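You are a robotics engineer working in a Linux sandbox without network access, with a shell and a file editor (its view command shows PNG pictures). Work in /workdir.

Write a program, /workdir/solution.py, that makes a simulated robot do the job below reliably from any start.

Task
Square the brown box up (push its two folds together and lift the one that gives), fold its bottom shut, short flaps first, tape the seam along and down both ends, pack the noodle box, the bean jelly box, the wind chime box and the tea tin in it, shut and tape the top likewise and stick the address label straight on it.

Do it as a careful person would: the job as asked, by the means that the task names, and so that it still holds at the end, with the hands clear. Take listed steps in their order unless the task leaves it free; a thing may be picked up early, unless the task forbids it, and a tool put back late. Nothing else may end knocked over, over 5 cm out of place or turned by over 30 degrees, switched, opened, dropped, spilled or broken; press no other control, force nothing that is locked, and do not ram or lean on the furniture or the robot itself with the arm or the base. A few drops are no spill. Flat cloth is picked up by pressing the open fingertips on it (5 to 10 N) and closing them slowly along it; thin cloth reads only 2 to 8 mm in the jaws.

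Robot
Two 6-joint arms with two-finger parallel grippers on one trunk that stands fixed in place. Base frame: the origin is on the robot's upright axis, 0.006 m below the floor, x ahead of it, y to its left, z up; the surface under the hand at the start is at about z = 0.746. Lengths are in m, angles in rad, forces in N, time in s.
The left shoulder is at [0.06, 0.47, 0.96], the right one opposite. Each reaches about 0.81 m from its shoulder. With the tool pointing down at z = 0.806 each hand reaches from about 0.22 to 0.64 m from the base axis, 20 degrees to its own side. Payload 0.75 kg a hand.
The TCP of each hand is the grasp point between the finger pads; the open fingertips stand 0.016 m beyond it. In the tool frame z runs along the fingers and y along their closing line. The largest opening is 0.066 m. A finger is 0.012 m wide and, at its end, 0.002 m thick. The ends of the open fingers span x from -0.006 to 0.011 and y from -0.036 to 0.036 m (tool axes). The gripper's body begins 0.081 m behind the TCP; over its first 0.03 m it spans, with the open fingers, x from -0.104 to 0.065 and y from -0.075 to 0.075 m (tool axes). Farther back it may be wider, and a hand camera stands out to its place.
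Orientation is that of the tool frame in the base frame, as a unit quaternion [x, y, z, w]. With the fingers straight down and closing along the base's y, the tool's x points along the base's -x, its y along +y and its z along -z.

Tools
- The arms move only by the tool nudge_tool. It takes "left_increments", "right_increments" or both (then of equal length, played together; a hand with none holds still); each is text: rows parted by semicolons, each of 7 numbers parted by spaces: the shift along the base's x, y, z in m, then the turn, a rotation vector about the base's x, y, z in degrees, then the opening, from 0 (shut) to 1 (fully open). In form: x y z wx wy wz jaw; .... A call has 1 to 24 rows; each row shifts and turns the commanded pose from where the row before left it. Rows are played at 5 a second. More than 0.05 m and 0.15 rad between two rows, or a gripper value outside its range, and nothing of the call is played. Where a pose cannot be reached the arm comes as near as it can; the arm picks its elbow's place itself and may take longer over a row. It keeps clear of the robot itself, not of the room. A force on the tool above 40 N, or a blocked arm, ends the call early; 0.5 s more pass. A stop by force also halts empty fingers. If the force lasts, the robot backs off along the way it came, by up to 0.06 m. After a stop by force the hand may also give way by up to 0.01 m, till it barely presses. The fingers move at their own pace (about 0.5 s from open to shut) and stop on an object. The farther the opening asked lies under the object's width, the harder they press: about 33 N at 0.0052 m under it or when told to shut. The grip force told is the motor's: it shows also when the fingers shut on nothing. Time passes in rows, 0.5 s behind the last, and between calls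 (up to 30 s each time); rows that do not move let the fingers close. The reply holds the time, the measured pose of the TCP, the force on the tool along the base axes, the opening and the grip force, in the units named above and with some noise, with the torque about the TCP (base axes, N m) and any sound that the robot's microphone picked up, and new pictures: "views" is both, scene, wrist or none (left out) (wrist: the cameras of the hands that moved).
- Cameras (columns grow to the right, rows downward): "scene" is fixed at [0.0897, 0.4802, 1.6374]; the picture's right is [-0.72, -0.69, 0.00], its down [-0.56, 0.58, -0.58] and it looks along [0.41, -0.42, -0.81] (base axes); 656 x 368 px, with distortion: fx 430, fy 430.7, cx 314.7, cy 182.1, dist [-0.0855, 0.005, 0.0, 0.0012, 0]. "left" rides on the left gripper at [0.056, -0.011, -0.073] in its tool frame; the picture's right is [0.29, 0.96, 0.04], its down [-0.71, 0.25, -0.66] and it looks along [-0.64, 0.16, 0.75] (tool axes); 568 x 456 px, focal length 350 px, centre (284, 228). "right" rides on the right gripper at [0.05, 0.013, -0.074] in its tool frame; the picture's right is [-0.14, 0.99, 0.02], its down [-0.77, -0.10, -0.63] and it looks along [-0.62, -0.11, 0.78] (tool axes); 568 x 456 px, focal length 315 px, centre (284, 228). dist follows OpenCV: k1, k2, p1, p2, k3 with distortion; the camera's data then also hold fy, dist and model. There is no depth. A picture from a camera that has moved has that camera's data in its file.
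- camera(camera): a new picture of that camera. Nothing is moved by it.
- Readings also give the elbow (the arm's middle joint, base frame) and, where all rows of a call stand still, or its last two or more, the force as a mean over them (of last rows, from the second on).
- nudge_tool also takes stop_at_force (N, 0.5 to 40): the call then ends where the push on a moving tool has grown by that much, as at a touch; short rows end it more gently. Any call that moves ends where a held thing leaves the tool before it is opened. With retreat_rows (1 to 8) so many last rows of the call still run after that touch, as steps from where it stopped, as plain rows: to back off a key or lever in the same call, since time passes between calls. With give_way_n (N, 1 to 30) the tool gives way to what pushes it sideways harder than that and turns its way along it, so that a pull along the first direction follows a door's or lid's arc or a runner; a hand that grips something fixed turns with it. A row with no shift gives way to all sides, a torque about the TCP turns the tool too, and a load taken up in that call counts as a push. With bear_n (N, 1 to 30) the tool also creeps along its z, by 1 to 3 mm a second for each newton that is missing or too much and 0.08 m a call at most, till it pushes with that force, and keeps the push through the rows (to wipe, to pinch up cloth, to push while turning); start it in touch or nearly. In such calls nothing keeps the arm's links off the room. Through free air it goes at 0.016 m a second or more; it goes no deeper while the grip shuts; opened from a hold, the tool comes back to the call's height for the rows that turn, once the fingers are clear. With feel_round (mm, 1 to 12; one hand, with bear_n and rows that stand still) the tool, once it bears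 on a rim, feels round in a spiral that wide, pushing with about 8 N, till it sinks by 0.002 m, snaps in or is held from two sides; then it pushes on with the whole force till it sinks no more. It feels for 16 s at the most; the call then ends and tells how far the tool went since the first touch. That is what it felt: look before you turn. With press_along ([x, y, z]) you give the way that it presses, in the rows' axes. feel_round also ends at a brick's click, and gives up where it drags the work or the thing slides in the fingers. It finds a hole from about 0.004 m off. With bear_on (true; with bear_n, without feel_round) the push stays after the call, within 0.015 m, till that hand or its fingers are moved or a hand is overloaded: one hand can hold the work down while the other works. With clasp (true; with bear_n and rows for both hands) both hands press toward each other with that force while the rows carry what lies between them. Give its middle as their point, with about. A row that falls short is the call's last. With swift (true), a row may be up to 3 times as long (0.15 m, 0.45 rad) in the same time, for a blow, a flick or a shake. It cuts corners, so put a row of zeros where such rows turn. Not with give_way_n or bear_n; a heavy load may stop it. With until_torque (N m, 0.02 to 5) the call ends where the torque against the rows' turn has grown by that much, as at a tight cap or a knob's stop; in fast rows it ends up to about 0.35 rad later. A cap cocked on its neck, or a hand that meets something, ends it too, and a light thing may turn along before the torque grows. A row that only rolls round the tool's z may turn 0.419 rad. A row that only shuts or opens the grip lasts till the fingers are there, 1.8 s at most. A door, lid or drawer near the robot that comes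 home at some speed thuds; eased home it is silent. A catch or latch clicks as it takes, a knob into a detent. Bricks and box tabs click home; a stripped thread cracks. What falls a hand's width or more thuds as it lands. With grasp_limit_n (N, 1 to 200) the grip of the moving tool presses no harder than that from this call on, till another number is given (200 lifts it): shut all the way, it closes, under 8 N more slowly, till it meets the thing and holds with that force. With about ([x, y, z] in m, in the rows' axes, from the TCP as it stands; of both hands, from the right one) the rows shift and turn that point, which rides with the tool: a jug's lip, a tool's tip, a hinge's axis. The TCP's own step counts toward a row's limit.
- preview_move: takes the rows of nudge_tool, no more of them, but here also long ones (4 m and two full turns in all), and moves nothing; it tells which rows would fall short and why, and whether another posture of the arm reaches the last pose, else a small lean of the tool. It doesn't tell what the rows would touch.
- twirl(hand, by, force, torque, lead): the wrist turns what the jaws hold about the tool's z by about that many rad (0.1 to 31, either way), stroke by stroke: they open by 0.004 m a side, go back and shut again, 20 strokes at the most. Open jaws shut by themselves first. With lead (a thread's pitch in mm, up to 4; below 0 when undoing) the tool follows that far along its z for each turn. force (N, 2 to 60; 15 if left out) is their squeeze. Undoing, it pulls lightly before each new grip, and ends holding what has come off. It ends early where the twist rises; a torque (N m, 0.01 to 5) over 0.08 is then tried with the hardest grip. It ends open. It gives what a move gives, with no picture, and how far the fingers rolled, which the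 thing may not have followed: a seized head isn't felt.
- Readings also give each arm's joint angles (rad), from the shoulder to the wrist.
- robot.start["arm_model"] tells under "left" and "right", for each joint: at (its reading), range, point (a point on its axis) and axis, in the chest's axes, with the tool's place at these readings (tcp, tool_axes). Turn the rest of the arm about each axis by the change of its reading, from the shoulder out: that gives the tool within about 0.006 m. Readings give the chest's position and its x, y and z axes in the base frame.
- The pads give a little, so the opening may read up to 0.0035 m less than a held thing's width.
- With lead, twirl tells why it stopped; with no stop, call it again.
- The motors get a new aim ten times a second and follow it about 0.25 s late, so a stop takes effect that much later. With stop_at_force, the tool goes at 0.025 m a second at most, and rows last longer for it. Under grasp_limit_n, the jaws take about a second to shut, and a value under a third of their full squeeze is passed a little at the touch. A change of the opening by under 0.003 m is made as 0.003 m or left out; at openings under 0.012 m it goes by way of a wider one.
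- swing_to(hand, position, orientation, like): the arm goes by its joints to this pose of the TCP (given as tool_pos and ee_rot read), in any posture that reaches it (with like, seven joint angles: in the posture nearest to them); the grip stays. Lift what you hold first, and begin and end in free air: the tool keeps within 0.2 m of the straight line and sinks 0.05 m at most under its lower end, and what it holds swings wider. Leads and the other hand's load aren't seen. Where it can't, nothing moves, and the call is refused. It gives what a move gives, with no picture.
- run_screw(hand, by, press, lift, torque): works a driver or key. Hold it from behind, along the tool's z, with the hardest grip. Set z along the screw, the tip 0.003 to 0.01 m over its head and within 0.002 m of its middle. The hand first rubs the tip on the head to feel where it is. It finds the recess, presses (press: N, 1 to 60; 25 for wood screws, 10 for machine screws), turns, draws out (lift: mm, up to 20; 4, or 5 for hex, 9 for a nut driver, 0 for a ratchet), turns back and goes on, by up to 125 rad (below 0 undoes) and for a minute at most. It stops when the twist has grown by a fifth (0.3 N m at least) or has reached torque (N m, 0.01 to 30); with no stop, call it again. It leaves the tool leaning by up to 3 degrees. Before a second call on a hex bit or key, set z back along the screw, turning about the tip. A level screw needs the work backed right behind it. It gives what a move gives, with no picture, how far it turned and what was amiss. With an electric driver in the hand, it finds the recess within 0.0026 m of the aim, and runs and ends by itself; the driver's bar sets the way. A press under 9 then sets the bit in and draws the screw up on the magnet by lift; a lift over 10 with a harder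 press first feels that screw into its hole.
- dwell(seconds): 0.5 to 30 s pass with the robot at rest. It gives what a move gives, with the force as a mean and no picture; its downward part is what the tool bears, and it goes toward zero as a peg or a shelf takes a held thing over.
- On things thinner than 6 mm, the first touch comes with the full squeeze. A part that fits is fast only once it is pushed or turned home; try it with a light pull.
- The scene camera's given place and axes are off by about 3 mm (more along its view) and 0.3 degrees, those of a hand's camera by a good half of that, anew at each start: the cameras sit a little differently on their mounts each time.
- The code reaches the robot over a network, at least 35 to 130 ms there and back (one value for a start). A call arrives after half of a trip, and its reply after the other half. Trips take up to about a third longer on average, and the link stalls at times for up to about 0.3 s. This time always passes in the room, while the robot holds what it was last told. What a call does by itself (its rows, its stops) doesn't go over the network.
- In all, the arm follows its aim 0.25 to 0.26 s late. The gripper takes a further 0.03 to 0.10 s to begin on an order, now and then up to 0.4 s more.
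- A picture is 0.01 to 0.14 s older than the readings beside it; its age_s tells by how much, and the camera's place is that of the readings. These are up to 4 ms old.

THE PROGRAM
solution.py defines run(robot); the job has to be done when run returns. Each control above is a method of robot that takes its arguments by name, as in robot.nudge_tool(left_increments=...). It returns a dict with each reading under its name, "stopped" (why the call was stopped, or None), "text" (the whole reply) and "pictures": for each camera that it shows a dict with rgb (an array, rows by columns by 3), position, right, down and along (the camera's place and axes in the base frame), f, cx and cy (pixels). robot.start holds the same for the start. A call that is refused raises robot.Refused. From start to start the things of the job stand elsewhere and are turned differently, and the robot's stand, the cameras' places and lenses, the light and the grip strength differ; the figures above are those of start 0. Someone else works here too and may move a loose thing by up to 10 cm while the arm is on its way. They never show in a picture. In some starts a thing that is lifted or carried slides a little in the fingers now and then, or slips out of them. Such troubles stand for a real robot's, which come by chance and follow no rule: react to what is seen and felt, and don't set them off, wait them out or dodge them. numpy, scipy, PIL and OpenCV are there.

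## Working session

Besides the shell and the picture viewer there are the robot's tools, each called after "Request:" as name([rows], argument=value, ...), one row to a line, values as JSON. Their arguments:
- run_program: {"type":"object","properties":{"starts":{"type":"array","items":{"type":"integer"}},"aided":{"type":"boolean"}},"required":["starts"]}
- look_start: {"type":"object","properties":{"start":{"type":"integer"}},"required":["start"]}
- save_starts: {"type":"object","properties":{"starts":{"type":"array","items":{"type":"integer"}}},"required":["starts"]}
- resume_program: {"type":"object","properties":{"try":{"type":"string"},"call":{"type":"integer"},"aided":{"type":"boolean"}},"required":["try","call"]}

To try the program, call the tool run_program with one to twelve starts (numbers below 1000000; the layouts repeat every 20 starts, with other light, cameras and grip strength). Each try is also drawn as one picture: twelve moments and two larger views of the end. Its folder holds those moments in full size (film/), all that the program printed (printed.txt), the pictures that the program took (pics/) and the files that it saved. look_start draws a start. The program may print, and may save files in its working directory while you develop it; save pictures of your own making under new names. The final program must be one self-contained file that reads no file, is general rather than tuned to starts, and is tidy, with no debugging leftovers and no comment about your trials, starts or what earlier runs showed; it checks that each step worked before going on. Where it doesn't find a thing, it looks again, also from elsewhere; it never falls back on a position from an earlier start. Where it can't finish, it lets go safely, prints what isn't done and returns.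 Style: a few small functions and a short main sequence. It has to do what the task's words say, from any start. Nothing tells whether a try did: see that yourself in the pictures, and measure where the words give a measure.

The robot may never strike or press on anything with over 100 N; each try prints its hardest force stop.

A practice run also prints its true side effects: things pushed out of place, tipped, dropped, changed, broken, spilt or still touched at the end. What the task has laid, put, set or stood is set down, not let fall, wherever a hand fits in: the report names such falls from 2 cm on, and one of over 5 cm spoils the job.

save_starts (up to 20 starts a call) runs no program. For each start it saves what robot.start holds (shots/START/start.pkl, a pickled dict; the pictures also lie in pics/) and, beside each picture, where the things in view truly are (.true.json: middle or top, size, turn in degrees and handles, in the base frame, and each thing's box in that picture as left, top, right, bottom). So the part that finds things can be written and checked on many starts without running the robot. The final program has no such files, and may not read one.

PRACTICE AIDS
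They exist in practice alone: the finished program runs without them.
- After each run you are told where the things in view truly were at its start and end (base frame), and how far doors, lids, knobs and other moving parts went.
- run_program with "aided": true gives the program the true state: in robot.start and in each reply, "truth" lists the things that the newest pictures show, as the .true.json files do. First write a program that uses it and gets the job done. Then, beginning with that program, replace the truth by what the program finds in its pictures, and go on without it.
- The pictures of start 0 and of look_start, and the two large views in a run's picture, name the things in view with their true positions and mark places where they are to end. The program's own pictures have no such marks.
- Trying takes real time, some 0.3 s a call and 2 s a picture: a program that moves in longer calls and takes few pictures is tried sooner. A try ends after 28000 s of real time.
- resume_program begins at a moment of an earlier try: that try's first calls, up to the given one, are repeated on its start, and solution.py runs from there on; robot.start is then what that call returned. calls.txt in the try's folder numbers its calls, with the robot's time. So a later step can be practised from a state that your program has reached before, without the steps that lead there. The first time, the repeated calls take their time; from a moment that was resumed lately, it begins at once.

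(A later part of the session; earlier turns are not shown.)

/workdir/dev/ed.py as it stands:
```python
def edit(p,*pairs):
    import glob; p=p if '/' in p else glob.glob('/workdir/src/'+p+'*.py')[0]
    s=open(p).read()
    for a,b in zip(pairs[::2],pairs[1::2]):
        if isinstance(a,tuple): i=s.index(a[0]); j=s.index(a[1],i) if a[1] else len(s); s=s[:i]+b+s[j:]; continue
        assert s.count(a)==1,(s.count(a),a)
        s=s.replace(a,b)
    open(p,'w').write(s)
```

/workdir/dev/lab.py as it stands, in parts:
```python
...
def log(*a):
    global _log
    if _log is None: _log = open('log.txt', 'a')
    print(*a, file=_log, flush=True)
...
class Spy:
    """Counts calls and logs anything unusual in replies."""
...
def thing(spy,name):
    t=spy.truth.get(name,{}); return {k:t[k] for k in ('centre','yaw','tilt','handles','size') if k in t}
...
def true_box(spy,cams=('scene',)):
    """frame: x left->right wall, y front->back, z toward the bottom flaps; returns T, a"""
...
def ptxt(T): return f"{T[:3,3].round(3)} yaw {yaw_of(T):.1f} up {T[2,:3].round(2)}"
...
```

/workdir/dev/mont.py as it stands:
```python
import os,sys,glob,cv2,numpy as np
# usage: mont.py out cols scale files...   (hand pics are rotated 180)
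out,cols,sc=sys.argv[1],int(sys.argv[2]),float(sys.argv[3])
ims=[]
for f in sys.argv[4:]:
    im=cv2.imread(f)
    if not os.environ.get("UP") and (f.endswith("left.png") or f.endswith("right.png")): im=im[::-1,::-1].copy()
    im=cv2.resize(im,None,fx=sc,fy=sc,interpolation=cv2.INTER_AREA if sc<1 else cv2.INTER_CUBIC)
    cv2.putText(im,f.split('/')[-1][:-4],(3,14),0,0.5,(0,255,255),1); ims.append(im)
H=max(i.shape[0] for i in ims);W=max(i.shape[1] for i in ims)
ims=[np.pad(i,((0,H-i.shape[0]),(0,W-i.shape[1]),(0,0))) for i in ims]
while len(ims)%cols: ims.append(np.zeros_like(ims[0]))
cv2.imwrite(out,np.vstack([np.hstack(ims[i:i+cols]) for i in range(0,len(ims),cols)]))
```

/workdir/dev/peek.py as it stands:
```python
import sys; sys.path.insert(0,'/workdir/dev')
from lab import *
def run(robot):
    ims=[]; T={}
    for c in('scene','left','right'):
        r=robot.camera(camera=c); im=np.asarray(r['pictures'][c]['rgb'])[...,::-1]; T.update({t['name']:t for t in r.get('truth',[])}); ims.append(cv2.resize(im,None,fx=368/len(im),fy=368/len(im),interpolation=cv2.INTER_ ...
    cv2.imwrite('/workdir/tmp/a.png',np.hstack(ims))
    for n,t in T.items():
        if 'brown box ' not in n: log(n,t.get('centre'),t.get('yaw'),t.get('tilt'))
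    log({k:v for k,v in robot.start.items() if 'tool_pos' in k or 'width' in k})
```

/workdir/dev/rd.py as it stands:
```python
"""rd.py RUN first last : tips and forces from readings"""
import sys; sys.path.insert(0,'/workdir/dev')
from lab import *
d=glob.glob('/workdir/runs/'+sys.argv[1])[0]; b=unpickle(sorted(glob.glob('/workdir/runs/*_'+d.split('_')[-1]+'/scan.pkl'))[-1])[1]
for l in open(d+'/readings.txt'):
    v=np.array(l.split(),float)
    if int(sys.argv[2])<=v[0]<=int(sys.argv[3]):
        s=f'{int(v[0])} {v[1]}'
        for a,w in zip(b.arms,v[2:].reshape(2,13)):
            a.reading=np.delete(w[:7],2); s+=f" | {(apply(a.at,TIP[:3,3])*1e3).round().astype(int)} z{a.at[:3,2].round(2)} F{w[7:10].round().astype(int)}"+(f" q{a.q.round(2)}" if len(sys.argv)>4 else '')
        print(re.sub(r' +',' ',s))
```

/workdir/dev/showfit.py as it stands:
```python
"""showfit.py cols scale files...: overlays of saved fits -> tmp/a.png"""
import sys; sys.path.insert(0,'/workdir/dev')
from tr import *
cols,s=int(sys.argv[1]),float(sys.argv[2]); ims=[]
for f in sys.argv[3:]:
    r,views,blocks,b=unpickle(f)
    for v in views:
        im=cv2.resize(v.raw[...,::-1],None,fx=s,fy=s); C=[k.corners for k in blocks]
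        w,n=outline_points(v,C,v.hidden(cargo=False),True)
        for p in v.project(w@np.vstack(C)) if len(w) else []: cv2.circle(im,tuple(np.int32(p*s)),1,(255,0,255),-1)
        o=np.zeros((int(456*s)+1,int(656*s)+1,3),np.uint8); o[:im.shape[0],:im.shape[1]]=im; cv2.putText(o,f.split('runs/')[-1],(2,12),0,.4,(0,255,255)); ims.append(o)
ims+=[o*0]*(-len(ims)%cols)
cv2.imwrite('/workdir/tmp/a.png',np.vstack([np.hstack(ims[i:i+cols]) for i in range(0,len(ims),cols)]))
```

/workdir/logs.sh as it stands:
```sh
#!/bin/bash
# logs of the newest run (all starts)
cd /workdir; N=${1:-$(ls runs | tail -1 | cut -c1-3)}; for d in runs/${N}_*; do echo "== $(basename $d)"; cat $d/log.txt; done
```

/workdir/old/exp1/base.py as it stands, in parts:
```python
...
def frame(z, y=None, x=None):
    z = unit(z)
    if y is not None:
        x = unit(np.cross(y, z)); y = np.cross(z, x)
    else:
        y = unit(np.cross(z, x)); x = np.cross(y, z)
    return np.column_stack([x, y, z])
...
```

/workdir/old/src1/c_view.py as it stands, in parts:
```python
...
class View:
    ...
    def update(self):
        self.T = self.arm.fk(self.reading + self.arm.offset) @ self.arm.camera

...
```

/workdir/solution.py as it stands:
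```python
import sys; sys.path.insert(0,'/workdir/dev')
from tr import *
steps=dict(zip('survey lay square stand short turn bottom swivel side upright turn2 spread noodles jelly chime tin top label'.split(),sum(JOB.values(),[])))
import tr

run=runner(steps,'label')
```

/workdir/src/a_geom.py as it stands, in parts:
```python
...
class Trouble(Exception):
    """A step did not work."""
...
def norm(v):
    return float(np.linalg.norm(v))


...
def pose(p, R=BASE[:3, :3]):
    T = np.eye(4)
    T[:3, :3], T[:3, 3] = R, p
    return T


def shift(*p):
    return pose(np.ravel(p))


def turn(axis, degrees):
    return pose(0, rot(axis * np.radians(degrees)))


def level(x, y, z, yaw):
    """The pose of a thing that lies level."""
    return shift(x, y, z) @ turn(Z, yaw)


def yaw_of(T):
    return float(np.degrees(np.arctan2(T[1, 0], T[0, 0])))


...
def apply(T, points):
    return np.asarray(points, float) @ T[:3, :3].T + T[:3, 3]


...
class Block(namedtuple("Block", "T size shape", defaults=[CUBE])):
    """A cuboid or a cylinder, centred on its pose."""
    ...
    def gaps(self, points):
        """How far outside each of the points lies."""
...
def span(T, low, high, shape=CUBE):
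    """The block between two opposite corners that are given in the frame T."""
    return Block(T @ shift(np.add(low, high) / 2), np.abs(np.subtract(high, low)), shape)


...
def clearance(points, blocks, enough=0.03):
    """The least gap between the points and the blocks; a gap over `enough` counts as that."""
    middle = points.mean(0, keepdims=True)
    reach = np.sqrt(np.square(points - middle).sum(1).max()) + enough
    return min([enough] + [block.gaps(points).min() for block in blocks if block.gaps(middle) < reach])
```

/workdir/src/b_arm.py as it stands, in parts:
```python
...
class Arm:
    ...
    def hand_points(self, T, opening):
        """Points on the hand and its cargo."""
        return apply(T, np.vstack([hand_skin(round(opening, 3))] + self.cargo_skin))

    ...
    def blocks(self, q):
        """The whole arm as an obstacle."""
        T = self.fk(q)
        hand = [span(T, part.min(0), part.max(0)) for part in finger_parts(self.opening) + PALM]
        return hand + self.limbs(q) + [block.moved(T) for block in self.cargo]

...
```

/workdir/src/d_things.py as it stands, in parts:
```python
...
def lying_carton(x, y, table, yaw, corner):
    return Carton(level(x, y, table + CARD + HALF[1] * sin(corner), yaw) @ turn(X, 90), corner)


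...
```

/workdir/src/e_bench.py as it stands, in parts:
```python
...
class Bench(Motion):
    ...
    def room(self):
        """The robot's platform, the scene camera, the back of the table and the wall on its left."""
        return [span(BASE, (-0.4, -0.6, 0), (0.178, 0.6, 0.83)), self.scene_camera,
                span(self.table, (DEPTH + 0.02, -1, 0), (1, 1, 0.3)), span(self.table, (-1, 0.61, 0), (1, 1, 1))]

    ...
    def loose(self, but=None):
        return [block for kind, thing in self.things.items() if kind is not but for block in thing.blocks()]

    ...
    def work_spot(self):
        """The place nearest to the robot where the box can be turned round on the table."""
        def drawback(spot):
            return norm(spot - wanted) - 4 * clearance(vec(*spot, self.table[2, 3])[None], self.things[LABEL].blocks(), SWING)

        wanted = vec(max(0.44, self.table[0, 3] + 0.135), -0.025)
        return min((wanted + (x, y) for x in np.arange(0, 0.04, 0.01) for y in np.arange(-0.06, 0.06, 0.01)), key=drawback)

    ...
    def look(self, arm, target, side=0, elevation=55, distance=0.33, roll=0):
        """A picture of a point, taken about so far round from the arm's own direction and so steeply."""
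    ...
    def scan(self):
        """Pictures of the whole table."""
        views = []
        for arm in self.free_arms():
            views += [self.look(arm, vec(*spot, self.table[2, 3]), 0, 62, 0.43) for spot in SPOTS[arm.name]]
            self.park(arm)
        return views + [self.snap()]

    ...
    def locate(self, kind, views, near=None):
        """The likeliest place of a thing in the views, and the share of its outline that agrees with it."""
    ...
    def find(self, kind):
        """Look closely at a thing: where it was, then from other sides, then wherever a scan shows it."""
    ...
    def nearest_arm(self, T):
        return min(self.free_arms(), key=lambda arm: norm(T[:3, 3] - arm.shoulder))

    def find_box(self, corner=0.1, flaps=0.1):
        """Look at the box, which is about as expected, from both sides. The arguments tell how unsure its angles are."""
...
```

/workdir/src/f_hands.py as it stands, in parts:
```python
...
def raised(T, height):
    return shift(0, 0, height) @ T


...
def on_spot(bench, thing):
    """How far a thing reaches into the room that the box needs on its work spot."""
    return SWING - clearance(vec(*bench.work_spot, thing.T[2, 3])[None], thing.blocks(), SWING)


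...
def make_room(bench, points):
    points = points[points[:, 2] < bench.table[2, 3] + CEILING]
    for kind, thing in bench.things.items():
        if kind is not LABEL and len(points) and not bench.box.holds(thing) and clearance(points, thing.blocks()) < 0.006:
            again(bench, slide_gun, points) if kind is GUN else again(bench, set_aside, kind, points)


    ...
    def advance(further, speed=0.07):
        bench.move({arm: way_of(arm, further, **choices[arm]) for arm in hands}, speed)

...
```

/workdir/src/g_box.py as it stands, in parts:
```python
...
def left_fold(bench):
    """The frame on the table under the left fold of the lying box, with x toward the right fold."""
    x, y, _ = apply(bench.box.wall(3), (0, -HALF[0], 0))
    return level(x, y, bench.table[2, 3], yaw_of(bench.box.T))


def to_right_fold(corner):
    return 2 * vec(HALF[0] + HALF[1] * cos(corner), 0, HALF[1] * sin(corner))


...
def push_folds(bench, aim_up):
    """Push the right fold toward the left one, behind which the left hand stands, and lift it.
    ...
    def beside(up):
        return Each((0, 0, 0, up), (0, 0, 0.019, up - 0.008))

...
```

View /workdir/tmp/b.png

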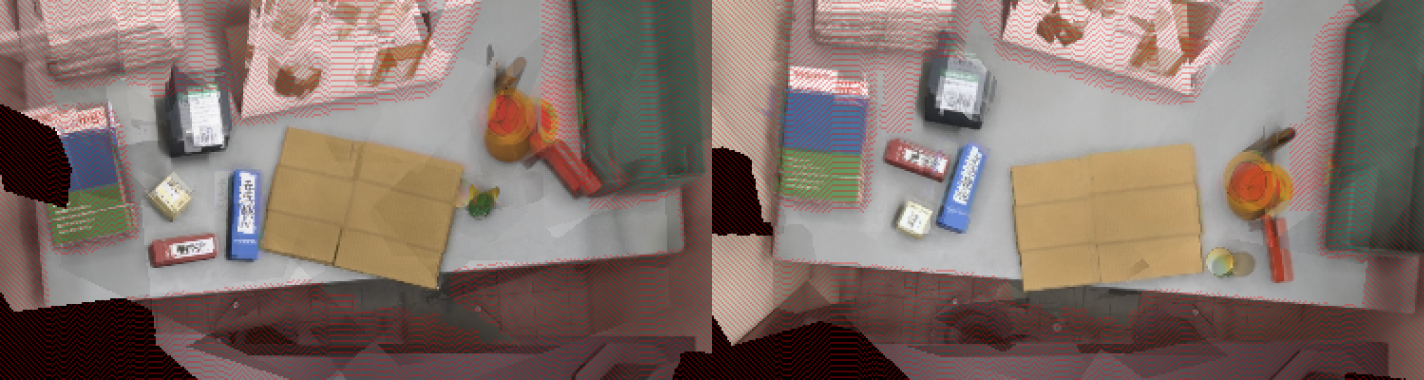

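```bash
cd /workdir && python3 dev/rd.py 136_start10 121 137 | cut -c1-140; python3 dev/rd.py 136_start10 251 264 | cut -c1-140; python3 dev/showfit.py 3 0.7 runs/136_start10/fit_081_box.pkl runs/136_start10/fit_169_chime.pkl
```

```text
121 229.9 | [441 104 985] z[-0.02 -0.61 -0.79] F[-14 10 -3] | [ 320 -496 1097] z[ 0.14 -0.02 -0.99] F[ 3 0 -9]
122 232.8 | [441 102 986] z[-0.02 -0.62 -0.79] F[-15 10 -4] | [ 436 -317 877] z[ 0.01 0.61 -0.79] F[ 4 -1 6]
123 234.2 | [441 102 986] z[-0.02 -0.62 -0.79] F[-14 10 -4] | [ 436 -316 876] z[ 0.01 0.62 -0.79] F[-2 0 4]
124 239.6 | [440 21 785] z[-0.01 -0.61 -0.79] F[-12 12 5] | [ 437 -281 828] z[ 0.01 0.61 -0.79] F[2 0 6]
125 240.8 | [440 28 793] z[-0.01 -0.68 -0.74] F[ 13 -11 -8] | [ 435 -258 853] z[ 0. 0.62 -0.79] F[ -2 0 -10]
126 241.9 | [441 34 804] z[-0.01 -0.81 -0.58] F[ 2 -3 3] | [ 435 -236 873] z[-0. 0.64 -0.77] F[ -1 0 -10]
127 243.1 | [441 43 808] z[-0.01 -0.9 -0.44] F[ 4 -2 7] | [ 435 -212 887] z[-0. 0.66 -0.75] F[-3 -4 -8]
128 244.8 | [445 60 808] z[-0.01 -0.9 -0.44] F[12 1 -8] | [ 437 -188 894] z[ 0. 0.67 -0.74] F[-12 -14 2]
129 246.5 | [449 76 810] z[ 0.01 -0.9 -0.44] F[13 5 -6] | [ 444 -170 894] z[ 0.02 0.68 -0.73] F[-12 -26 8]
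130 248.2 | [454 89 811] z[ 0.01 -0.9 -0.44] F[12 10 -4] | [ 447 -142 890] z[ 0.02 0.61 -0.79] F[-11 -30 8]
131 250.1 | [443 85 811] z[-0.01 -0.9 -0.43] F[ 6 -2 -3] | [434 -95 878] z[-0.02 0.53 -0.85] F[-13 -14 2]
132 251.2 | [443 85 811] z[-0.01 -0.9 -0.43] F[ 7 -3 -4] | [432 -94 875] z[-0.02 0.53 -0.85] F[-6 -7 2]
133 254.4 | [440 147 938] z[-0.03 -0.9 -0.43] F[ 7 -4 -6] | [430 -95 871] z[-0.03 0.52 -0.85] F[7 5 2]
134 257.9 | [ 439 176 1001] z[-0.03 -0.9 -0.43] F[ 4 0 -6] | [437 -49 867] z[-0. 0.42 -0.91] F[ -9 -11 10]
135 272.4 | [ 439 176 1001] z[-0.03 -0.9 -0.43] F[ 3 0 -7] | [436 -48 867] z[-0. 0.42 -0.91] F[-8 -9 9]
136 274.6 | [442 180 999] z[-0.02 -0.9 -0.44] F[-1 2 -1] | [437 -95 880] z[-0. 0.52 -0.85] F[-2 -1 0]
137 275.4 | [442 180 999] z[-0.02 -0.9 -0.44] F[-2 0 -1] | [437 -95 880] z[-0. 0.52 -0.85] F[-4 -3 -2]
251 453.6 | [443 70 993] z[-0. -0.62 -0.79] F[-6 5 1] | [ 440 -344 889] z[ 0.01 0.62 -0.79] F[1 0 5]
252 459.0 | [440 -10 790] z[-0.01 -0.61 -0.79] F[-12 13 5] | [ 440 -307 842] z[ 0. 0.61 -0.79] F[ 3 -1 6]
253 460.2 | [442 -4 799] z[-0.01 -0.74 -0.67] F[ 14 -13 -9] | [ 438 -283 862] z[-0. 0.63 -0.78] F[ -1 -1 -10]
254 461.6 | [441 3 807] z[-0.01 -0.86 -0.51] F[0 0 6] | [ 438 -262 878] z[-0.01 0.65 -0.76] F[ 0 -3 -9]
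255 462.9 | [442 13 812] z[-0.01 -0.9 -0.43] F[4 1 6] | [ 438 -239 889] z[-0.01 0.66 -0.75] F[-1 -6 0]
256 464.6 | [444 24 816] z[-0. -0.9 -0.43] F[11 -3 -5] | [ 440 -218 896] z[-0. 0.68 -0.73] F[-13 -15 4]
257 466.3 | [448 39 816] z[ 0.01 -0.9 -0.44] F[ 6 6 -3] | [ 443 -193 894] z[ 0. 0.68 -0.73] F[-13 -20 6]
258 467.6 | [451 53 810] z[ 0.01 -0.9 -0.44] F[12 6 -8] | [ 443 -162 899] z[ 0. 0.62 -0.78] F[-13 -19 14]
259 469.4 | [442 52 808] z[-0.01 -0.9 -0.43] F[-4 2 1] | [ 434 -126 877] z[-0.03 0.53 -0.85] F[5 3 2]
260 470.1 | [442 52 808] z[-0.01 -0.9 -0.43] F[-4 2 1] | [ 434 -125 878] z[-0.03 0.53 -0.85] F[-4 -2 -2]
261 471.1 | [442 52 808] z[-0.01 -0.9 -0.43] F[-4 2 2] | [ 434 -126 877] z[-0.03 0.53 -0.85] F[ 0 -2 -2]
262 472.0 | [443 57 819] z[-0.01 -0.9 -0.43] F[ 12 -8 -11] | [ 434 -126 877] z[-0.03 0.53 -0.85] F[-1 -1 -1]
263 477.4 | [ 439 142 1000] z[-0.02 -0.9 -0.43] F[-2 -1 -8] | [439 -91 858] z[-0.01 0.39 -0.92] F[-14 -12 6]
264 491.9 | [ 439 142 1000] z[-0.02 -0.9 -0.43] F[-1 0 -8] | [439 -91 858] z[-0.01 0.39 -0.92] F[-11 -12 6]
```

View /workdir/tmp/a.png

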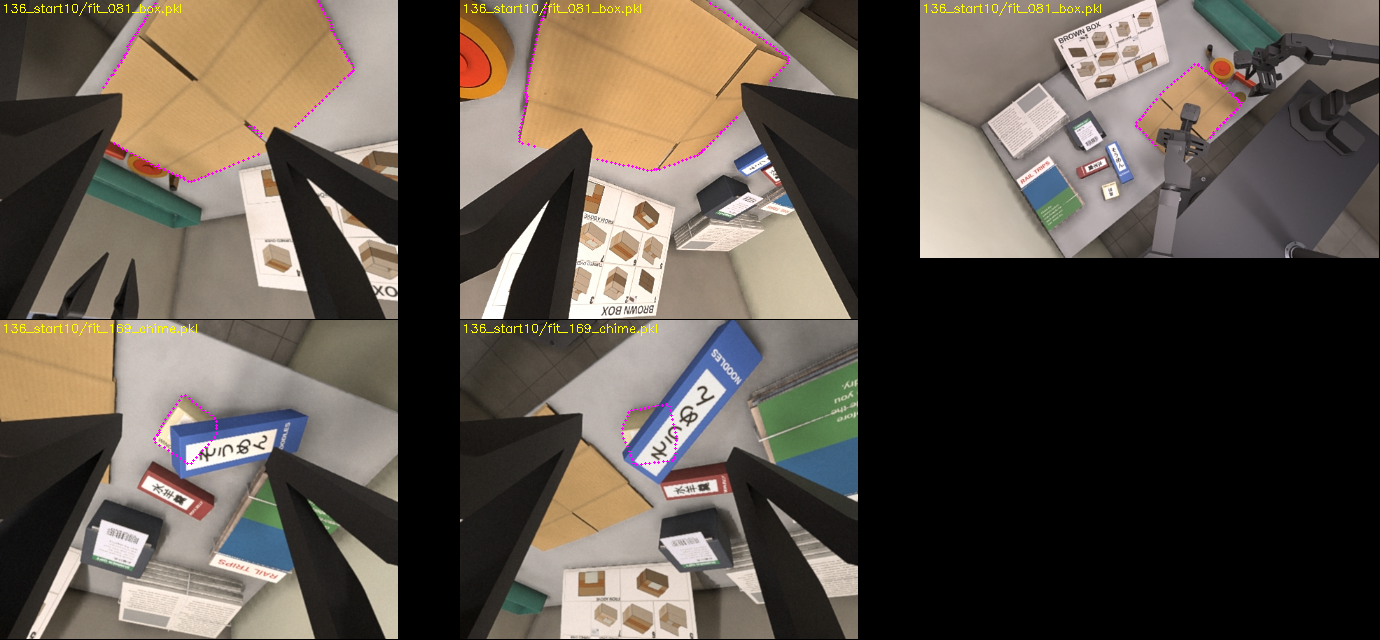

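```bash
cd /workdir && python3 - <<'E'
import sys; sys.path.insert(0,'dev')
from ed import edit
edit('dev/peek.py',"    cv2.imwrite('/workdir/tmp/a.png',np.hstack(ims))","    im=np.hstack(ims); cv2.imwrite('/workdir/tmp/a.png',im); cv2.imwrite('peek.png',im); log('c',T.get('brown box left wall',{}).get('now'))")
E
cp dev/peek.py solution.py
```

```text
(no output)
```

Request:
resume_program(try="136_start10", call=135, aided=true)

```text
start 10: the program ran to its end; ended at 273 s after 3 calls; force stops 0; side effects: gift box back is still touched; gift box right is still touched; picture: runs/137_start10/film.png
truly, at the start (base frame, m): brown box middle [0.423, -0.005, 0.751], turned -84.0 degrees; noodle box middle [0.492, 0.222, 0.766], turned -108.0 degrees; brown box inside top [0.379, -0.01, 0.833], turned -84.0 degrees; bean jelly box middle [0.552, 0.315, 0.765], turned 160.0 degrees; wind chime box middle [0.426, 0.322, 0.777], turned 64.0 degrees; tea tin middle [0.332, -0.329, 0.785], turned -91.0 degrees; address label middle [0.654, 0.238, 0.825], turned -100.0 degrees; brown box back bottom flap middle [0.348, -0.173, 0.761], turned to 0.0 degrees (shut 90.0, open 0.0); brown box front bottom flap middle [0.332, -0.014, 0.751], turned to 0.0 degrees (shut 90.0, open 0.0); brown box left bottom flap middle [0.332, 0.021, 0.758], turned to 0.0 degrees (shut 90.0, open 0.0); brown box back wall middle [0.439, -0.164, 0.761], turned to 178.0 degrees (shut 90.0, open 0.0); brown box left wall middle [0.419, 0.03, 0.758], turned to 2.0 degrees (shut 90.0, open 0.0); brown box back top flap middle [0.53, -0.155, 0.761], turned to 0.0 degrees (shut 90.0, open 0.0); brown box front top flap middle [0.514, 0.004, 0.751], turned to 0.0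 degrees (shut 90.0, open 0.0); brown box left top flap middle [0.506, 0.039, 0.758], turned to 0.0 degrees (shut 90.0, open 0.0); label feeder middle [0.679, 0.234, 0.787], turned -100.0 degrees
truly, at the end (base frame, m): noodle box middle [0.415, 0.376, 0.804], turned -168.0 degrees; brown box inside top [0.406, 0.168, 0.873], turned -93.0 degrees; bean jelly box middle [0.552, 0.315, 0.765], turned 160.0 degrees; wind chime box middle [0.431, 0.306, 0.777], turned 66.0 degrees; tea tin middle [0.332, -0.329, 0.785], turned -91.0 degrees; address label middle [0.654, 0.238, 0.825], turned -100.0 degrees; brown box back wall middle [0.442, -0.01, 0.874], turned to 178.0 degrees (shut 90.0, open 0.0); brown box back bottom flap middle [0.351, -0.005, 0.873], turned to 0.1 degrees (shut 90.0, open 0.0); brown box back top flap middle [0.533, -0.015, 0.874], turned to 0.1 degrees (shut 90.0, open 0.0); brown box left wall middle [0.451, 0.166, 0.791], turned to 2.0 degrees (shut 90.0, open 0.0); brown box front bottom flap middle [0.358, 0.136, 0.799], turned to 0.4 degrees (shut 90.0, open 0.0); brown box front top flap middle [0.54, 0.127, 0.8], turned to 0.4 degrees (shut 90.0, open 0.0); brown box left bottom flap middle [0.364, 0.17, 0.79], turned to -0.0 degrees (shut 90.0, open 0.0); brown box left top flap middle [0.538, 0.162, 0.791], turned to -0.1 degrees (shut 90.0, open 0.0); label feeder middle [0.679, 0.234, 0.787], turned -100.0 degrees; red tape gun middle [0.447, -0.401, 0.779], turned 8.0 degrees
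truly, parts that move: brown box back bottom flap turns from 90 (shut) to 0 (open) degrees: 0 at the start, 0 to 0.1 on the way, 0.1 at the end; brown box front bottom flap turns from 90 (shut) to 0 (open) degrees: 0 at the start, 0 to 0.9 on the way, 0.4 at the end; brown box left bottom flap turns from 90 (shut) to 0 (open) degrees: 0 at the start, 0 to 0 on the way, -0 at the end; brown box back wall turns from 90 (shut) to 0 (open) degrees: 178 at the start, 97.8 to 178 on the way, 178 at the end; brown box left wall turns from 90 (shut) to 0 (open) degrees: 2 at the start, 2 to 82.2 on the way, 2 at the end; brown box back top flap turns from 90 (shut) to 0 (open) degrees: 0 at the start, 0 to 0.1 on the way, 0.1 at the end; brown box front top flap turns from 90 (shut) to 0 (open) degrees: 0 at the start, 0 to 1.1 on the way, 0.4 at the end; brown box left top flap turns from 90 (shut) to 0 (open) degrees: 0 at the start, -0.1 to 0 on the way, -0.1 at the end
```

View /workdir/tmp/a.png

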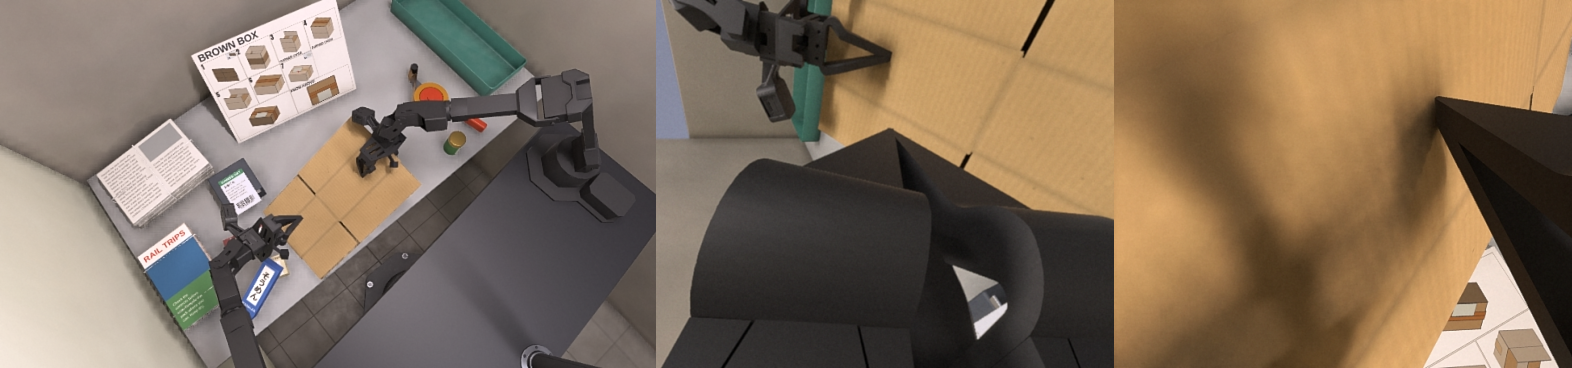

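```bash
cd /workdir && cat >> dev/peek.py <<'E'
    spy=Spy(robot); B,c=true_box(spy,('scene','left','right')); log(ptxt(B),c,'folds',apply(B,[s*vec(.115+.08*cos(c),.08*sin(c),0) for s in(-1,1)]).round(3).tolist())
E
cp dev/peek.py solution.py
```

```text
(no output)
```

Request:
resume_program(try="136_start10", call=129, aided=true)

```text
start 10: the program ran to its end; ended at 247 s after 6 calls; force stops 0; side effects: gift box right is still touched; gift box back is still touched; gift box left is still touched; picture: runs/138_start10/film.png
truly, at the start (base frame, m): brown box middle [0.423, -0.005, 0.751], turned -84.0 degrees; noodle box middle [0.492, 0.222, 0.766], turned -108.0 degrees; brown box inside top [0.379, -0.01, 0.833], turned -84.0 degrees; bean jelly box middle [0.552, 0.315, 0.765], turned 160.0 degrees; wind chime box middle [0.426, 0.322, 0.777], turned 64.0 degrees; tea tin middle [0.332, -0.329, 0.785], turned -91.0 degrees; address label middle [0.654, 0.238, 0.825], turned -100.0 degrees; brown box back bottom flap middle [0.348, -0.173, 0.761], turned to 0.0 degrees (shut 90.0, open 0.0); brown box front bottom flap middle [0.332, -0.014, 0.751], turned to 0.0 degrees (shut 90.0, open 0.0); brown box left bottom flap middle [0.332, 0.021, 0.758], turned to 0.0 degrees (shut 90.0, open 0.0); brown box back wall middle [0.439, -0.164, 0.761], turned to 178.0 degrees (shut 90.0, open 0.0); brown box left wall middle [0.419, 0.03, 0.758], turned to 2.0 degrees (shut 90.0, open 0.0); brown box back top flap middle [0.53, -0.155, 0.761], turned to 0.0 degrees (shut 90.0, open 0.0); brown box front top flap middle [0.514, 0.004, 0.751], turned to 0.0 degrees (shut 90.0, open 0.0); brown box left top flap middle [0.506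, 0.039, 0.758], turned to 0.0 degrees (shut 90.0, open 0.0); label feeder middle [0.679, 0.234, 0.787], turned -100.0 degrees
truly, at the end (base frame, m): noodle box middle [0.415, 0.376, 0.804], turned -168.0 degrees; brown box inside top [0.402, 0.009, 0.847], turned -91.0 degrees; bean jelly box middle [0.552, 0.315, 0.765], turned 160.0 degrees; tea tin middle [0.332, -0.329, 0.785], turned -91.0 degrees; address label middle [0.654, 0.238, 0.825], turned -100.0 degrees; brown box left wall middle [0.448, 0.066, 0.819], turned to 46.8 degrees (shut 90.0, open 0.0); brown box right wall middle [0.443, -0.165, 0.846], turned to 46.8 degrees (shut 90.0, open 0.0); brown box back wall middle [0.444, -0.096, 0.899], turned to 133.2 degrees (shut 90.0, open 0.0); brown box left bottom flap middle [0.361, 0.068, 0.819], turned to 0.0 degrees (shut 90.0, open 0.0); brown box left top flap middle [0.536, 0.064, 0.819], turned to 0.0 degrees (shut 90.0, open 0.0); brown box right top flap middle [0.53, -0.167, 0.846], turned to -0.0 degrees (shut 90.0, open 0.0); brown box right bottom flap middle [0.356, -0.163, 0.846], turned to 0.0 degrees (shut 90.0, open 0.0); brown box back top flap middle [0.536, -0.098, 0.899], turned to 0.1 degrees (shut 90.0, open 0.0); brown box back bottom flap middle [0.353, -0.094, 0.899], turned to 0.1 degrees (shut 90.0, open 0.0); brown box front top flap middle [0.538, -0.004, 0.767], turned to 1.1 degrees (shut 90.0, open 0.0); brown box front bottom flap middle [0.355, 0.0, 0.767], turned to 0.9 degrees (shut 90.0, open 0.0)
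truly, parts that move: brown box back bottom flap turns from 90 (shut) to 0 (open) degrees: 0 at the start, 0 to 0.1 on the way, 0.1 at the end; brown box front bottom flap turns from 90 (shut) to 0 (open) degrees: 0 at the start, 0 to 0.9 on the way, 0.9 at the end; brown box left bottom flap turns from 90 (shut) to 0 (open) degrees: 0 at the start, 0 to 0 on the way, 0 at the end; brown box back wall turns from 90 (shut) to 0 (open) degrees: 178 at the start, 97.8 to 178 on the way, 133.2 at the end; brown box left wall turns from 90 (shut) to 0 (open) degrees: 2 at the start, 2 to 82.2 on the way, 46.8 at the end; brown box back top flap turns from 90 (shut) to 0 (open) degrees: 0 at the start, 0 to 0.1 on the way, 0.1 at the end; brown box front top flap turns from 90 (shut) to 0 (open) degrees: 0 at the start, 0 to 1.1 on the way, 1.1 at the end; brown box left top flap turns from 90 (shut) to 0 (open) degrees: 0 at the start, 0 to 0 on the way, 0 at the end
```

```bash
cd /workdir && ./logs.sh | tail -2
```

```text
{'left_tool_pos': [0.4302, 0.0839, 0.8044], 'left_gripper_width': 0.0, 'right_tool_pos': [0.4407, -0.1823, 0.9014], 'right_gripper_width': 0.0451}
[ 0.445 -0.049  0.832] yaw -91.3 up [ 0.13  0.99 -0.  ] 46.800000000000004 folds [[0.449, 0.112, 0.753], [0.442, -0.21, 0.912]]
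```

View /workdir/tmp/a.png

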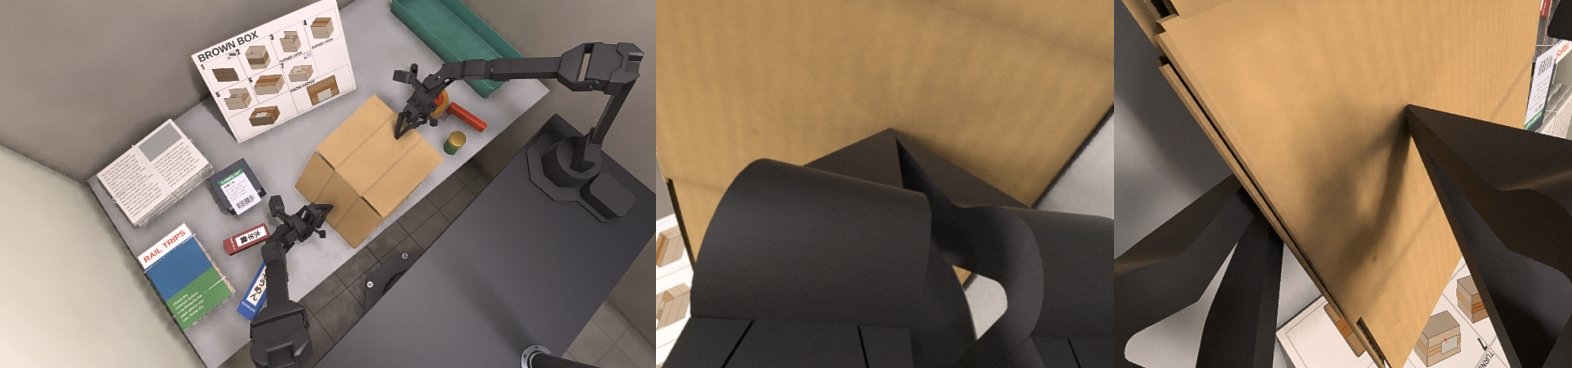

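```bash
cd /workdir && sed -n '283,292p' runs/136_start6/calls.txt | cut -c1-110; ls runs/136_start6/pics | grep png | sed -n '57,70p' | tr '\n' ' '; grep -n "MAP" src/c_view.py | head -3
```

```text
283 628.4 s camera
284 630.5 s nudge_tool
285 631.6 s dwell
286 631.7 s camera
287 634.1 s nudge_tool
288 635.2 s dwell
289 635.4 s camera
290 636.5 s nudge_tool
291 638.1 s nudge_tool
292 639.1 s nudge_tool
279_left.png 286_right.png 288_left.png 317_left.png 322_right.png 324_scene.png 325_scene.png 328_left.png 331_right.png 342_left.png 345_right.png 347_scene.png 348_scene.png 357_right.png 3:MAP_CELL = 0.004
4:MAP = np.stack(np.meshgrid(np.arange(0.1, 0.9, MAP_CELL), np.arange(-0.75, 0.75, MAP_CELL), [0]), -1)[:, :, 0]
74:        grid = MAP[70:290:2, 50:140:2] + height * Z
```

```bash
cd /workdir && python3 dev/mont.py tmp/a.png 2 1 runs/136_start6/pics/{328_left,331_right}.png
```

```text
(no output)
```

View /workdir/tmp/a.png

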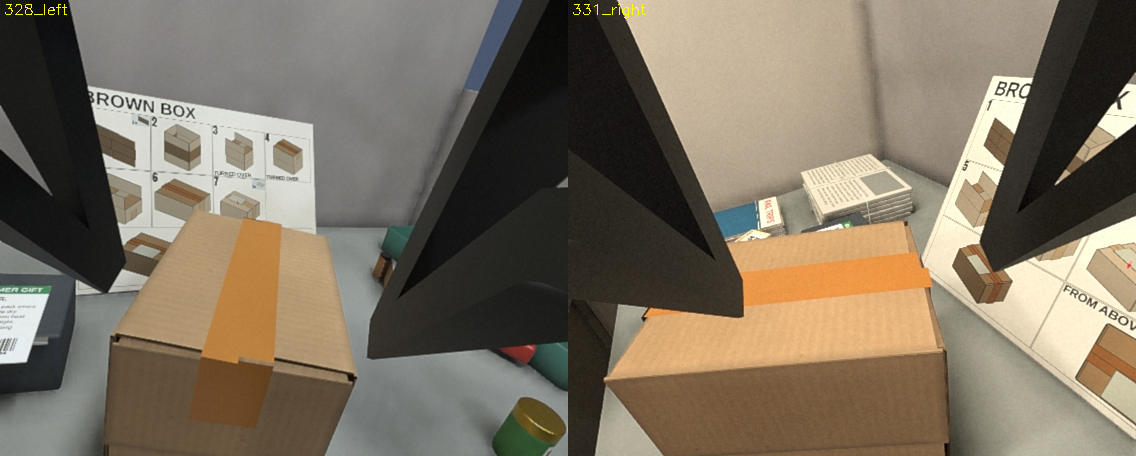

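```bash
cd /workdir && cat dev/dry.py | head -50; ls runs/*/scan.pkl | sed 's#runs/##; s#/scan.pkl##' | tr '\n' ' '
```

```text
"""Kinematics-only run with true places: python3 dev/dry.py first last [layouts]"""
import sys,os,time; sys.path.insert(0,'/workdir/dev'); sys.path.insert(0,'/workdir')
os.makedirs('/workdir/tmp/dry',exist_ok=True); os.chdir('/workdir/tmp/dry')
import lab; from data import *
import solution, tr; tr.TRACE.clear()
tr.log=lambda *a: OUT.append(' '.join(map(str,a)).strip()); tr.VERBOSE='-v' in sys.argv; args=[a for a in sys.argv[1:] if a!='-v']
class Fake:
    class Refused(Exception): pass
    def __init__(s,start): s.start=start; s.state=dict(start); s.t=0; s.n=0; s.truth={}
    def out(s,dt):
        s.t+=dt; s.n+=1
        for a in s.b.arms:
            s.state[a.name+'_joint angles']=np.insert(a.wanted,2,0); s.state[a.name+'_gripper_width']=a.opening; s.state[a.name+'_grasp_force']=22
            if a.opening==0:
                for t in s.b.things.values():
                    if norm(apply(t.T,t.kind.hold(t.size) if t.kind is not LABEL else (0,0,9))-apply(a.aim,TIP[:3,3]))<.035: s.state[a.name+'_gripper_width']=t.blocks()[-1].size[1]
                if a.cargo: s.state[a.name+'_gripper_width']=a.width
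        return dict(s.state,text='',stopped=None)
    def swing_to(s,**k): return s.out(2)
    def nudge_tool(s,**k): return s.out(.6+max(v.count(';')+1 for v in k.values() if isinstance(v,str))/5)
    def dwell(s,seconds): return s.out(seconds)
Bench.snap=lambda b,arm=None: None
Bench.locate=lambda b,kind,views,near=None:(b.things[kind],1)
Bench.refine=lambda b,t,*a:(t,1)
def fb(b,**k):
    for a in b.free_arms():
        b.look(a,b.box.T[:3,3],0,45,.38)
    return b.box
Bench.find_box=fb
if os.path.exists('/workdir/dev/dry_more.py'): exec(open('/workdir/dev/dry_more.py').read())
names=list(solution.steps); QUIET=[]
CACHE=args[0][0]=='+'; args[0]=args[0].lstrip('+')
if ':' in args[0]: first,args[0]=args[0].split(':'); QUIET=names[:names.index(first)]
if 'square' in QUIET: solution.steps['square']=lambda b: setattr(b,'box',lying_carton(*(apply(b.box.T,(.1,0,0))[:2]*(0,1)+(work_spot(b)[0],0)),b.table[2,3],yaw_of(b.box.T),90))
for s,T in layouts():
    if args[1:] and str(s) not in args[1:]: continue
    OUT=[]; f=Fake(pickle.load(open(f'/workdir/shots/{s}/start.pkl','rb'))); b=f.b=Bench(f); p=true_flatbox(T); t0=time.time()
    b.box=lying_carton(*p,2); b.table=shift(np.clip(p[0]-.16,.235,.325),0,p[2])
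    T.setdefault('red tape gun',dict(centre=[p[0]+.04,-.44],yaw=10,size=[0,0,0]))
    for n,(k,dy) in TRUE.items(): b.things[k]=Thing(k,level(*T[n]['centre'][:2],p[2],T[n]['yaw']+dy),vec(*T[n]['size'])[[1,0,2] if dy else [0,1,2]] if len(k.size) else vec())
    m=T.get('magazine bundle')
    if m: C=np.vstack(MAP)+p[2]*Z; b.clutter=C[Block(level(*m['centre'][:2],p[2],m['yaw']),vec(*m['size'])).gaps(C)<.005][::3]
    for a in b.arms: b.swing(a,PARKED)
    try:
        if CACHE: name='load'; b,f.state=unpickle(f'{s}_{QUIET[-1]}.pkl'); b.robot=f; f.b=b
        for name in names[len(QUIET) if CACHE else 1:names.index(args[0])+1]:
            k=len(OUT); solution.steps[name](b)
            b.robot=None; dump((b,{k:v for k,v in f.state.items() if k!='pictures'}),f'{s}_{name}.pkl'); b.robot=f
            if len(OUT)>k: OUT.insert(k,f'[{name}]')
            OUT[:]=[o for o in OUT if not o.startswith('>')]
055_start9 065_start19 109_start0 109_start1 109_start2 109_start3 109_start4 109_start5 117_start0 117_start1 117_start2 117_start3 117_start4 117_start5 129_start10 129_start11 129_start6 129_start7 129_start8 129_start9 136_start10 136_start11 136_start6 136_start7 136_start8 136_start9 
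```

```bash
cd /workdir/dev && cat dry_more.py; cat ../dry.sh; python3 - <<'E'
from ed import edit
edit('g',('def find_tube(','def push_folds('),
'''def tube(ground, corner):
    """The box as it lies with its left fold on that frame."""
    x, y, _ = apply(ground, to_right_fold(corner) / 2)
    return lying_carton(x, y, ground[2, 3], yaw_of(ground), corner)


def find_tube(bench, ground, corner):
    bench.box = tube(ground, corner)
    return bench.find_box(corner=15).corner


def squaring_place(bench):
    """Make room for bending the box square, and tell where its left fold is to lie for that."""
    places = [level(bench.work_spot[0], y, bench.table[2, 3], ACROSS) for y in np.linspace(0.1, 0, 11)]
    place = max(places, key=lambda T: clearance(span(T, (-0.16, -0.06, 0), (0.36, 0.06, 0.03)).skin, bench.loose(TIN), 0.01))
    make_room(bench, np.vstack([block.skin for block in tube(place, 28).blocks()]))
    return place


''',
'''level(bench.work_spot[0], 0.04, ground[2, 3], ACROSS), ramp''','place, ramp',
'slid to its work spot as','slid to its place as',
'''    ground, flat, felt = left_fold(bench) @ shift(-0.009, 0, 0), max(bench.box.corner, 2), dict.fromkeys(bench.arms, 0)
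''','''    place, felt = squaring_place(bench), dict.fromkeys(bench.arms, 0)
    ground, flat = left_fold(bench) @ shift(-0.009, 0, 0), max(bench.box.corner, 2)
''',
'''    advance([beside(-0.006)], 0.025)
    felt.update({arm: arm.hand_points(arm.at, arm.opening)[:, 2].min() - ground[2, 3] for arm in bench.arms})
''','''    felt.update({arm: feel_table(bench, arm) - ground[2, 3] for arm in bench.arms})
''',
'''        slope, wall = np.clip(90 - lean, 26, 52), ground @ shift(0, 0, CARD) @ turn(Y, -lean)
        point = pose(apply(wall, (0.052, 0, CARD + 0.001)), ground[:3, :3]) @ turn(X, back)
''','''        slope, up = (np.interp(lean, (50, 85, 114), values) for values in ((58, 46, 26), (0.008, 0.016, 0.05)))
        wall = ground @ shift(0, 0, CARD) @ turn(Y, -lean)
        point = pose(apply(wall, (up, 0, CARD + 0.001)), ground[:3, :3]) @ turn(X, back)
''')
edit('f','''def take(bench''','''def feel_table(bench, arm):
    """Lower the fingertips in small steps till they are held up, and tell how high they are then."""
    def lowest(T):
        return arm.hand_points(T, arm.opening)[:, 2].min()

    for height in bench.table[2, 3] + np.arange(0.002, -0.014, -0.002):
        bench.go(arm, raised(arm.aim, height - lowest(arm.aim)), speed=0.03)
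        if lowest(arm.at) > height + 0.005:
            break
    return lowest(arm.at)


def take(bench''',
('''        room, there = Block(T''','''    thing = bench.find(kind)
    shoulder'''),
'''        own, room = thing._replace(T=T).blocks()[0], Block(T @ shift(0, 0, 0.085), vec(thing.size[0], 0.1, 0.17))
        return (0.1 * abs(norm(T[:2, 3] - shoulder) - 0.4) + 0.002 * np.sum(own.gaps(bench.clutter) < 0.002)
                + 2 * on_spot(bench, thing._replace(T=T)) - clearance(room.skin, others, 0.05)
                - 20 * clearance(own.skin, others, 0.014) - 3 * clearance(points, [own], 0.025))

''',
'''    places.sort(key=drawback)
''','''    places += [shift(*step, 0) @ thing.T for step in itertools.product(np.linspace(-0.05, 0.05, 11), repeat=2)]
    places.sort(key=drawback)
''','(-1, -1, -1), (-0.01, 1, 1)','(-1, -1, -1), (-0.015, 1, 1)')
edit('e',('''        for sides in ((-25, 25), (50, 0), (-25''','''        raise Trouble(f"the {kind.name} is not to be found")'''),
'''        likely = self.things[kind]
        for sides in ((-25, 25), (50, 0), (-25, 25), (-50, 0)):
            views = [self.look(self.nearest_arm(likely.T), likely.T[:3, 3] + 0.03 * Z, side, 58, 0.3) for side in sides]
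            found, share = self.locate(kind, views, likely)
            if share > 0.62:
                self.things[kind] = found
                return found
            if sides[0] > 0:
                likely = self.locate(kind, self.scan())[0]
''',
'''        inward = apply(inv(self.table), MAP)[..., 0]
        allowed = (0 < inward) & (inward < DEPTH)
''','''        allowed = np.all(np.abs(apply(inv(self.table), MAP)[..., :2] - (DEPTH / 2, 0)) < (DEPTH / 2, 0.6), axis=2)
''')
edit('h','(-20, 55)','(-20, 85)')
E
```

```text
_hd=lab.hold_down
def hd(b,T):
    try: _hd(b,T)
    except Trouble as e:
        if 'level' not in str(e): raise
lab.hold_down=hd
lab.check_gun=lambda b,**k:None

_play=Motion.play; NEAR={}
def play(m,paths,**k):
    if any(a.busy for a in m.arms) or len(paths)==2 or norm(m.left.aim[:3,3]-m.right.aim[:3,3])<.35:
        n=max(map(len,paths.values()))
        for i in range(0,n,2):
            ql,qr=(paths[a][min(i,len(paths[a])-1)] if a in paths else a.goal for a in m.arms)
            g=clearance(m.left.hand_points(m.left.fk(ql),m.left.opening),m.right.blocks(qr))
            if g<NEAR.get('g',.018): NEAR.update(g=g,at='>'.join(x.name+':%d'%x.lineno for x in traceback.extract_stack() if '/src/' in x.filename and 'b_arm' not in x.filename)+' %d/%d'%(i,n))
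    _play(m,paths,**k)
    if NEAR: OUT.append('HANDS %.0f %s'%(NEAR['g']*1e3,NEAR['at'])); NEAR.clear()
if os.environ.get("HANDS"): Motion.play=play
if os.environ.get('NP'): Arm.pressing=lambda a,T,*k:T
lab.is_taped=lambda b:b.find_box()
if os.environ.get('TAB'):
    _ch=Arm.choose
    def ch(a,way_of,blocks,touched=(),br=(),**R):
        p=_ch(a,way_of,blocks,touched,br,**R); key=os.environ['TAB']
        if key in R and p.cost>float(os.environ.get('MIN',1)):
            for v in R[key]:
                q=_ch(a,way_of,blocks,touched,br,**{**R,key:[v]})
                if q.q is None: print(v,'inf'); continue
                P=hand_skin(round(q.opening,3)); P=P[P[:,2]<-.03]
                print(v,'%.2f'%q.cost,tr.short(q.choice),'strain',np.round([min(map(a.strain,a.postures(T))) for T in q.way],1),'gap',[int(1e3*clearance(a.hand_points(T,q.opening),blocks)) for T in q.way],'touch',[int(1e3*clearance(apply(T,P),touched)) for T in q.way])
        return p
    Arm.choose=ch
lab.label_error=lambda b,place,slope:(b.look(b.right,place[:3,3],15,60,.3),BASE)[1]

_ft=lab.find_tube
lab.find_tube=lambda b,g,c:_ft(b,g,{85:88}.get(c,c))
_ap=lab.apart
def ap(A,B):
    r=_ap(A,B)
    return r-(.02,0) if sys._getframe(1).f_code.co_name=='gives' else r
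lab.apart=ap
if not os.environ.get('TAPE'): lab.run_tape=lambda b:None
tr.save=lambda b,n:None
#!/bin/bash
# all layouts on two processors
cd /workdir; export OMP_NUM_THREADS=1 OPENBLAS_NUM_THREADS=1
python3 dev/dry.py "$@" 0 1 2 3 4 5 6 7 8 9 > tmp/d0.txt 2>&1 & python3 dev/dry.py "$@" 10 11 12 13 14 15 16 17 18 19 > tmp/d1.txt 2>&1; wait; cat tmp/d0.txt tmp/d1.txt | sed 's/ q=\[[^]]*\];//g; s/plan //g; s/open=0.0/o/g; s/ d=0.[0-9]*//g; s/t=[0-9]* cpu=//; s/ | /|/g; s/strain/s/g; s/gap 30@0//g; s/card 30@0//g; s/the \([a-z]*\) hand has no room or no reach//' | cut -c1-${W:-400}
```

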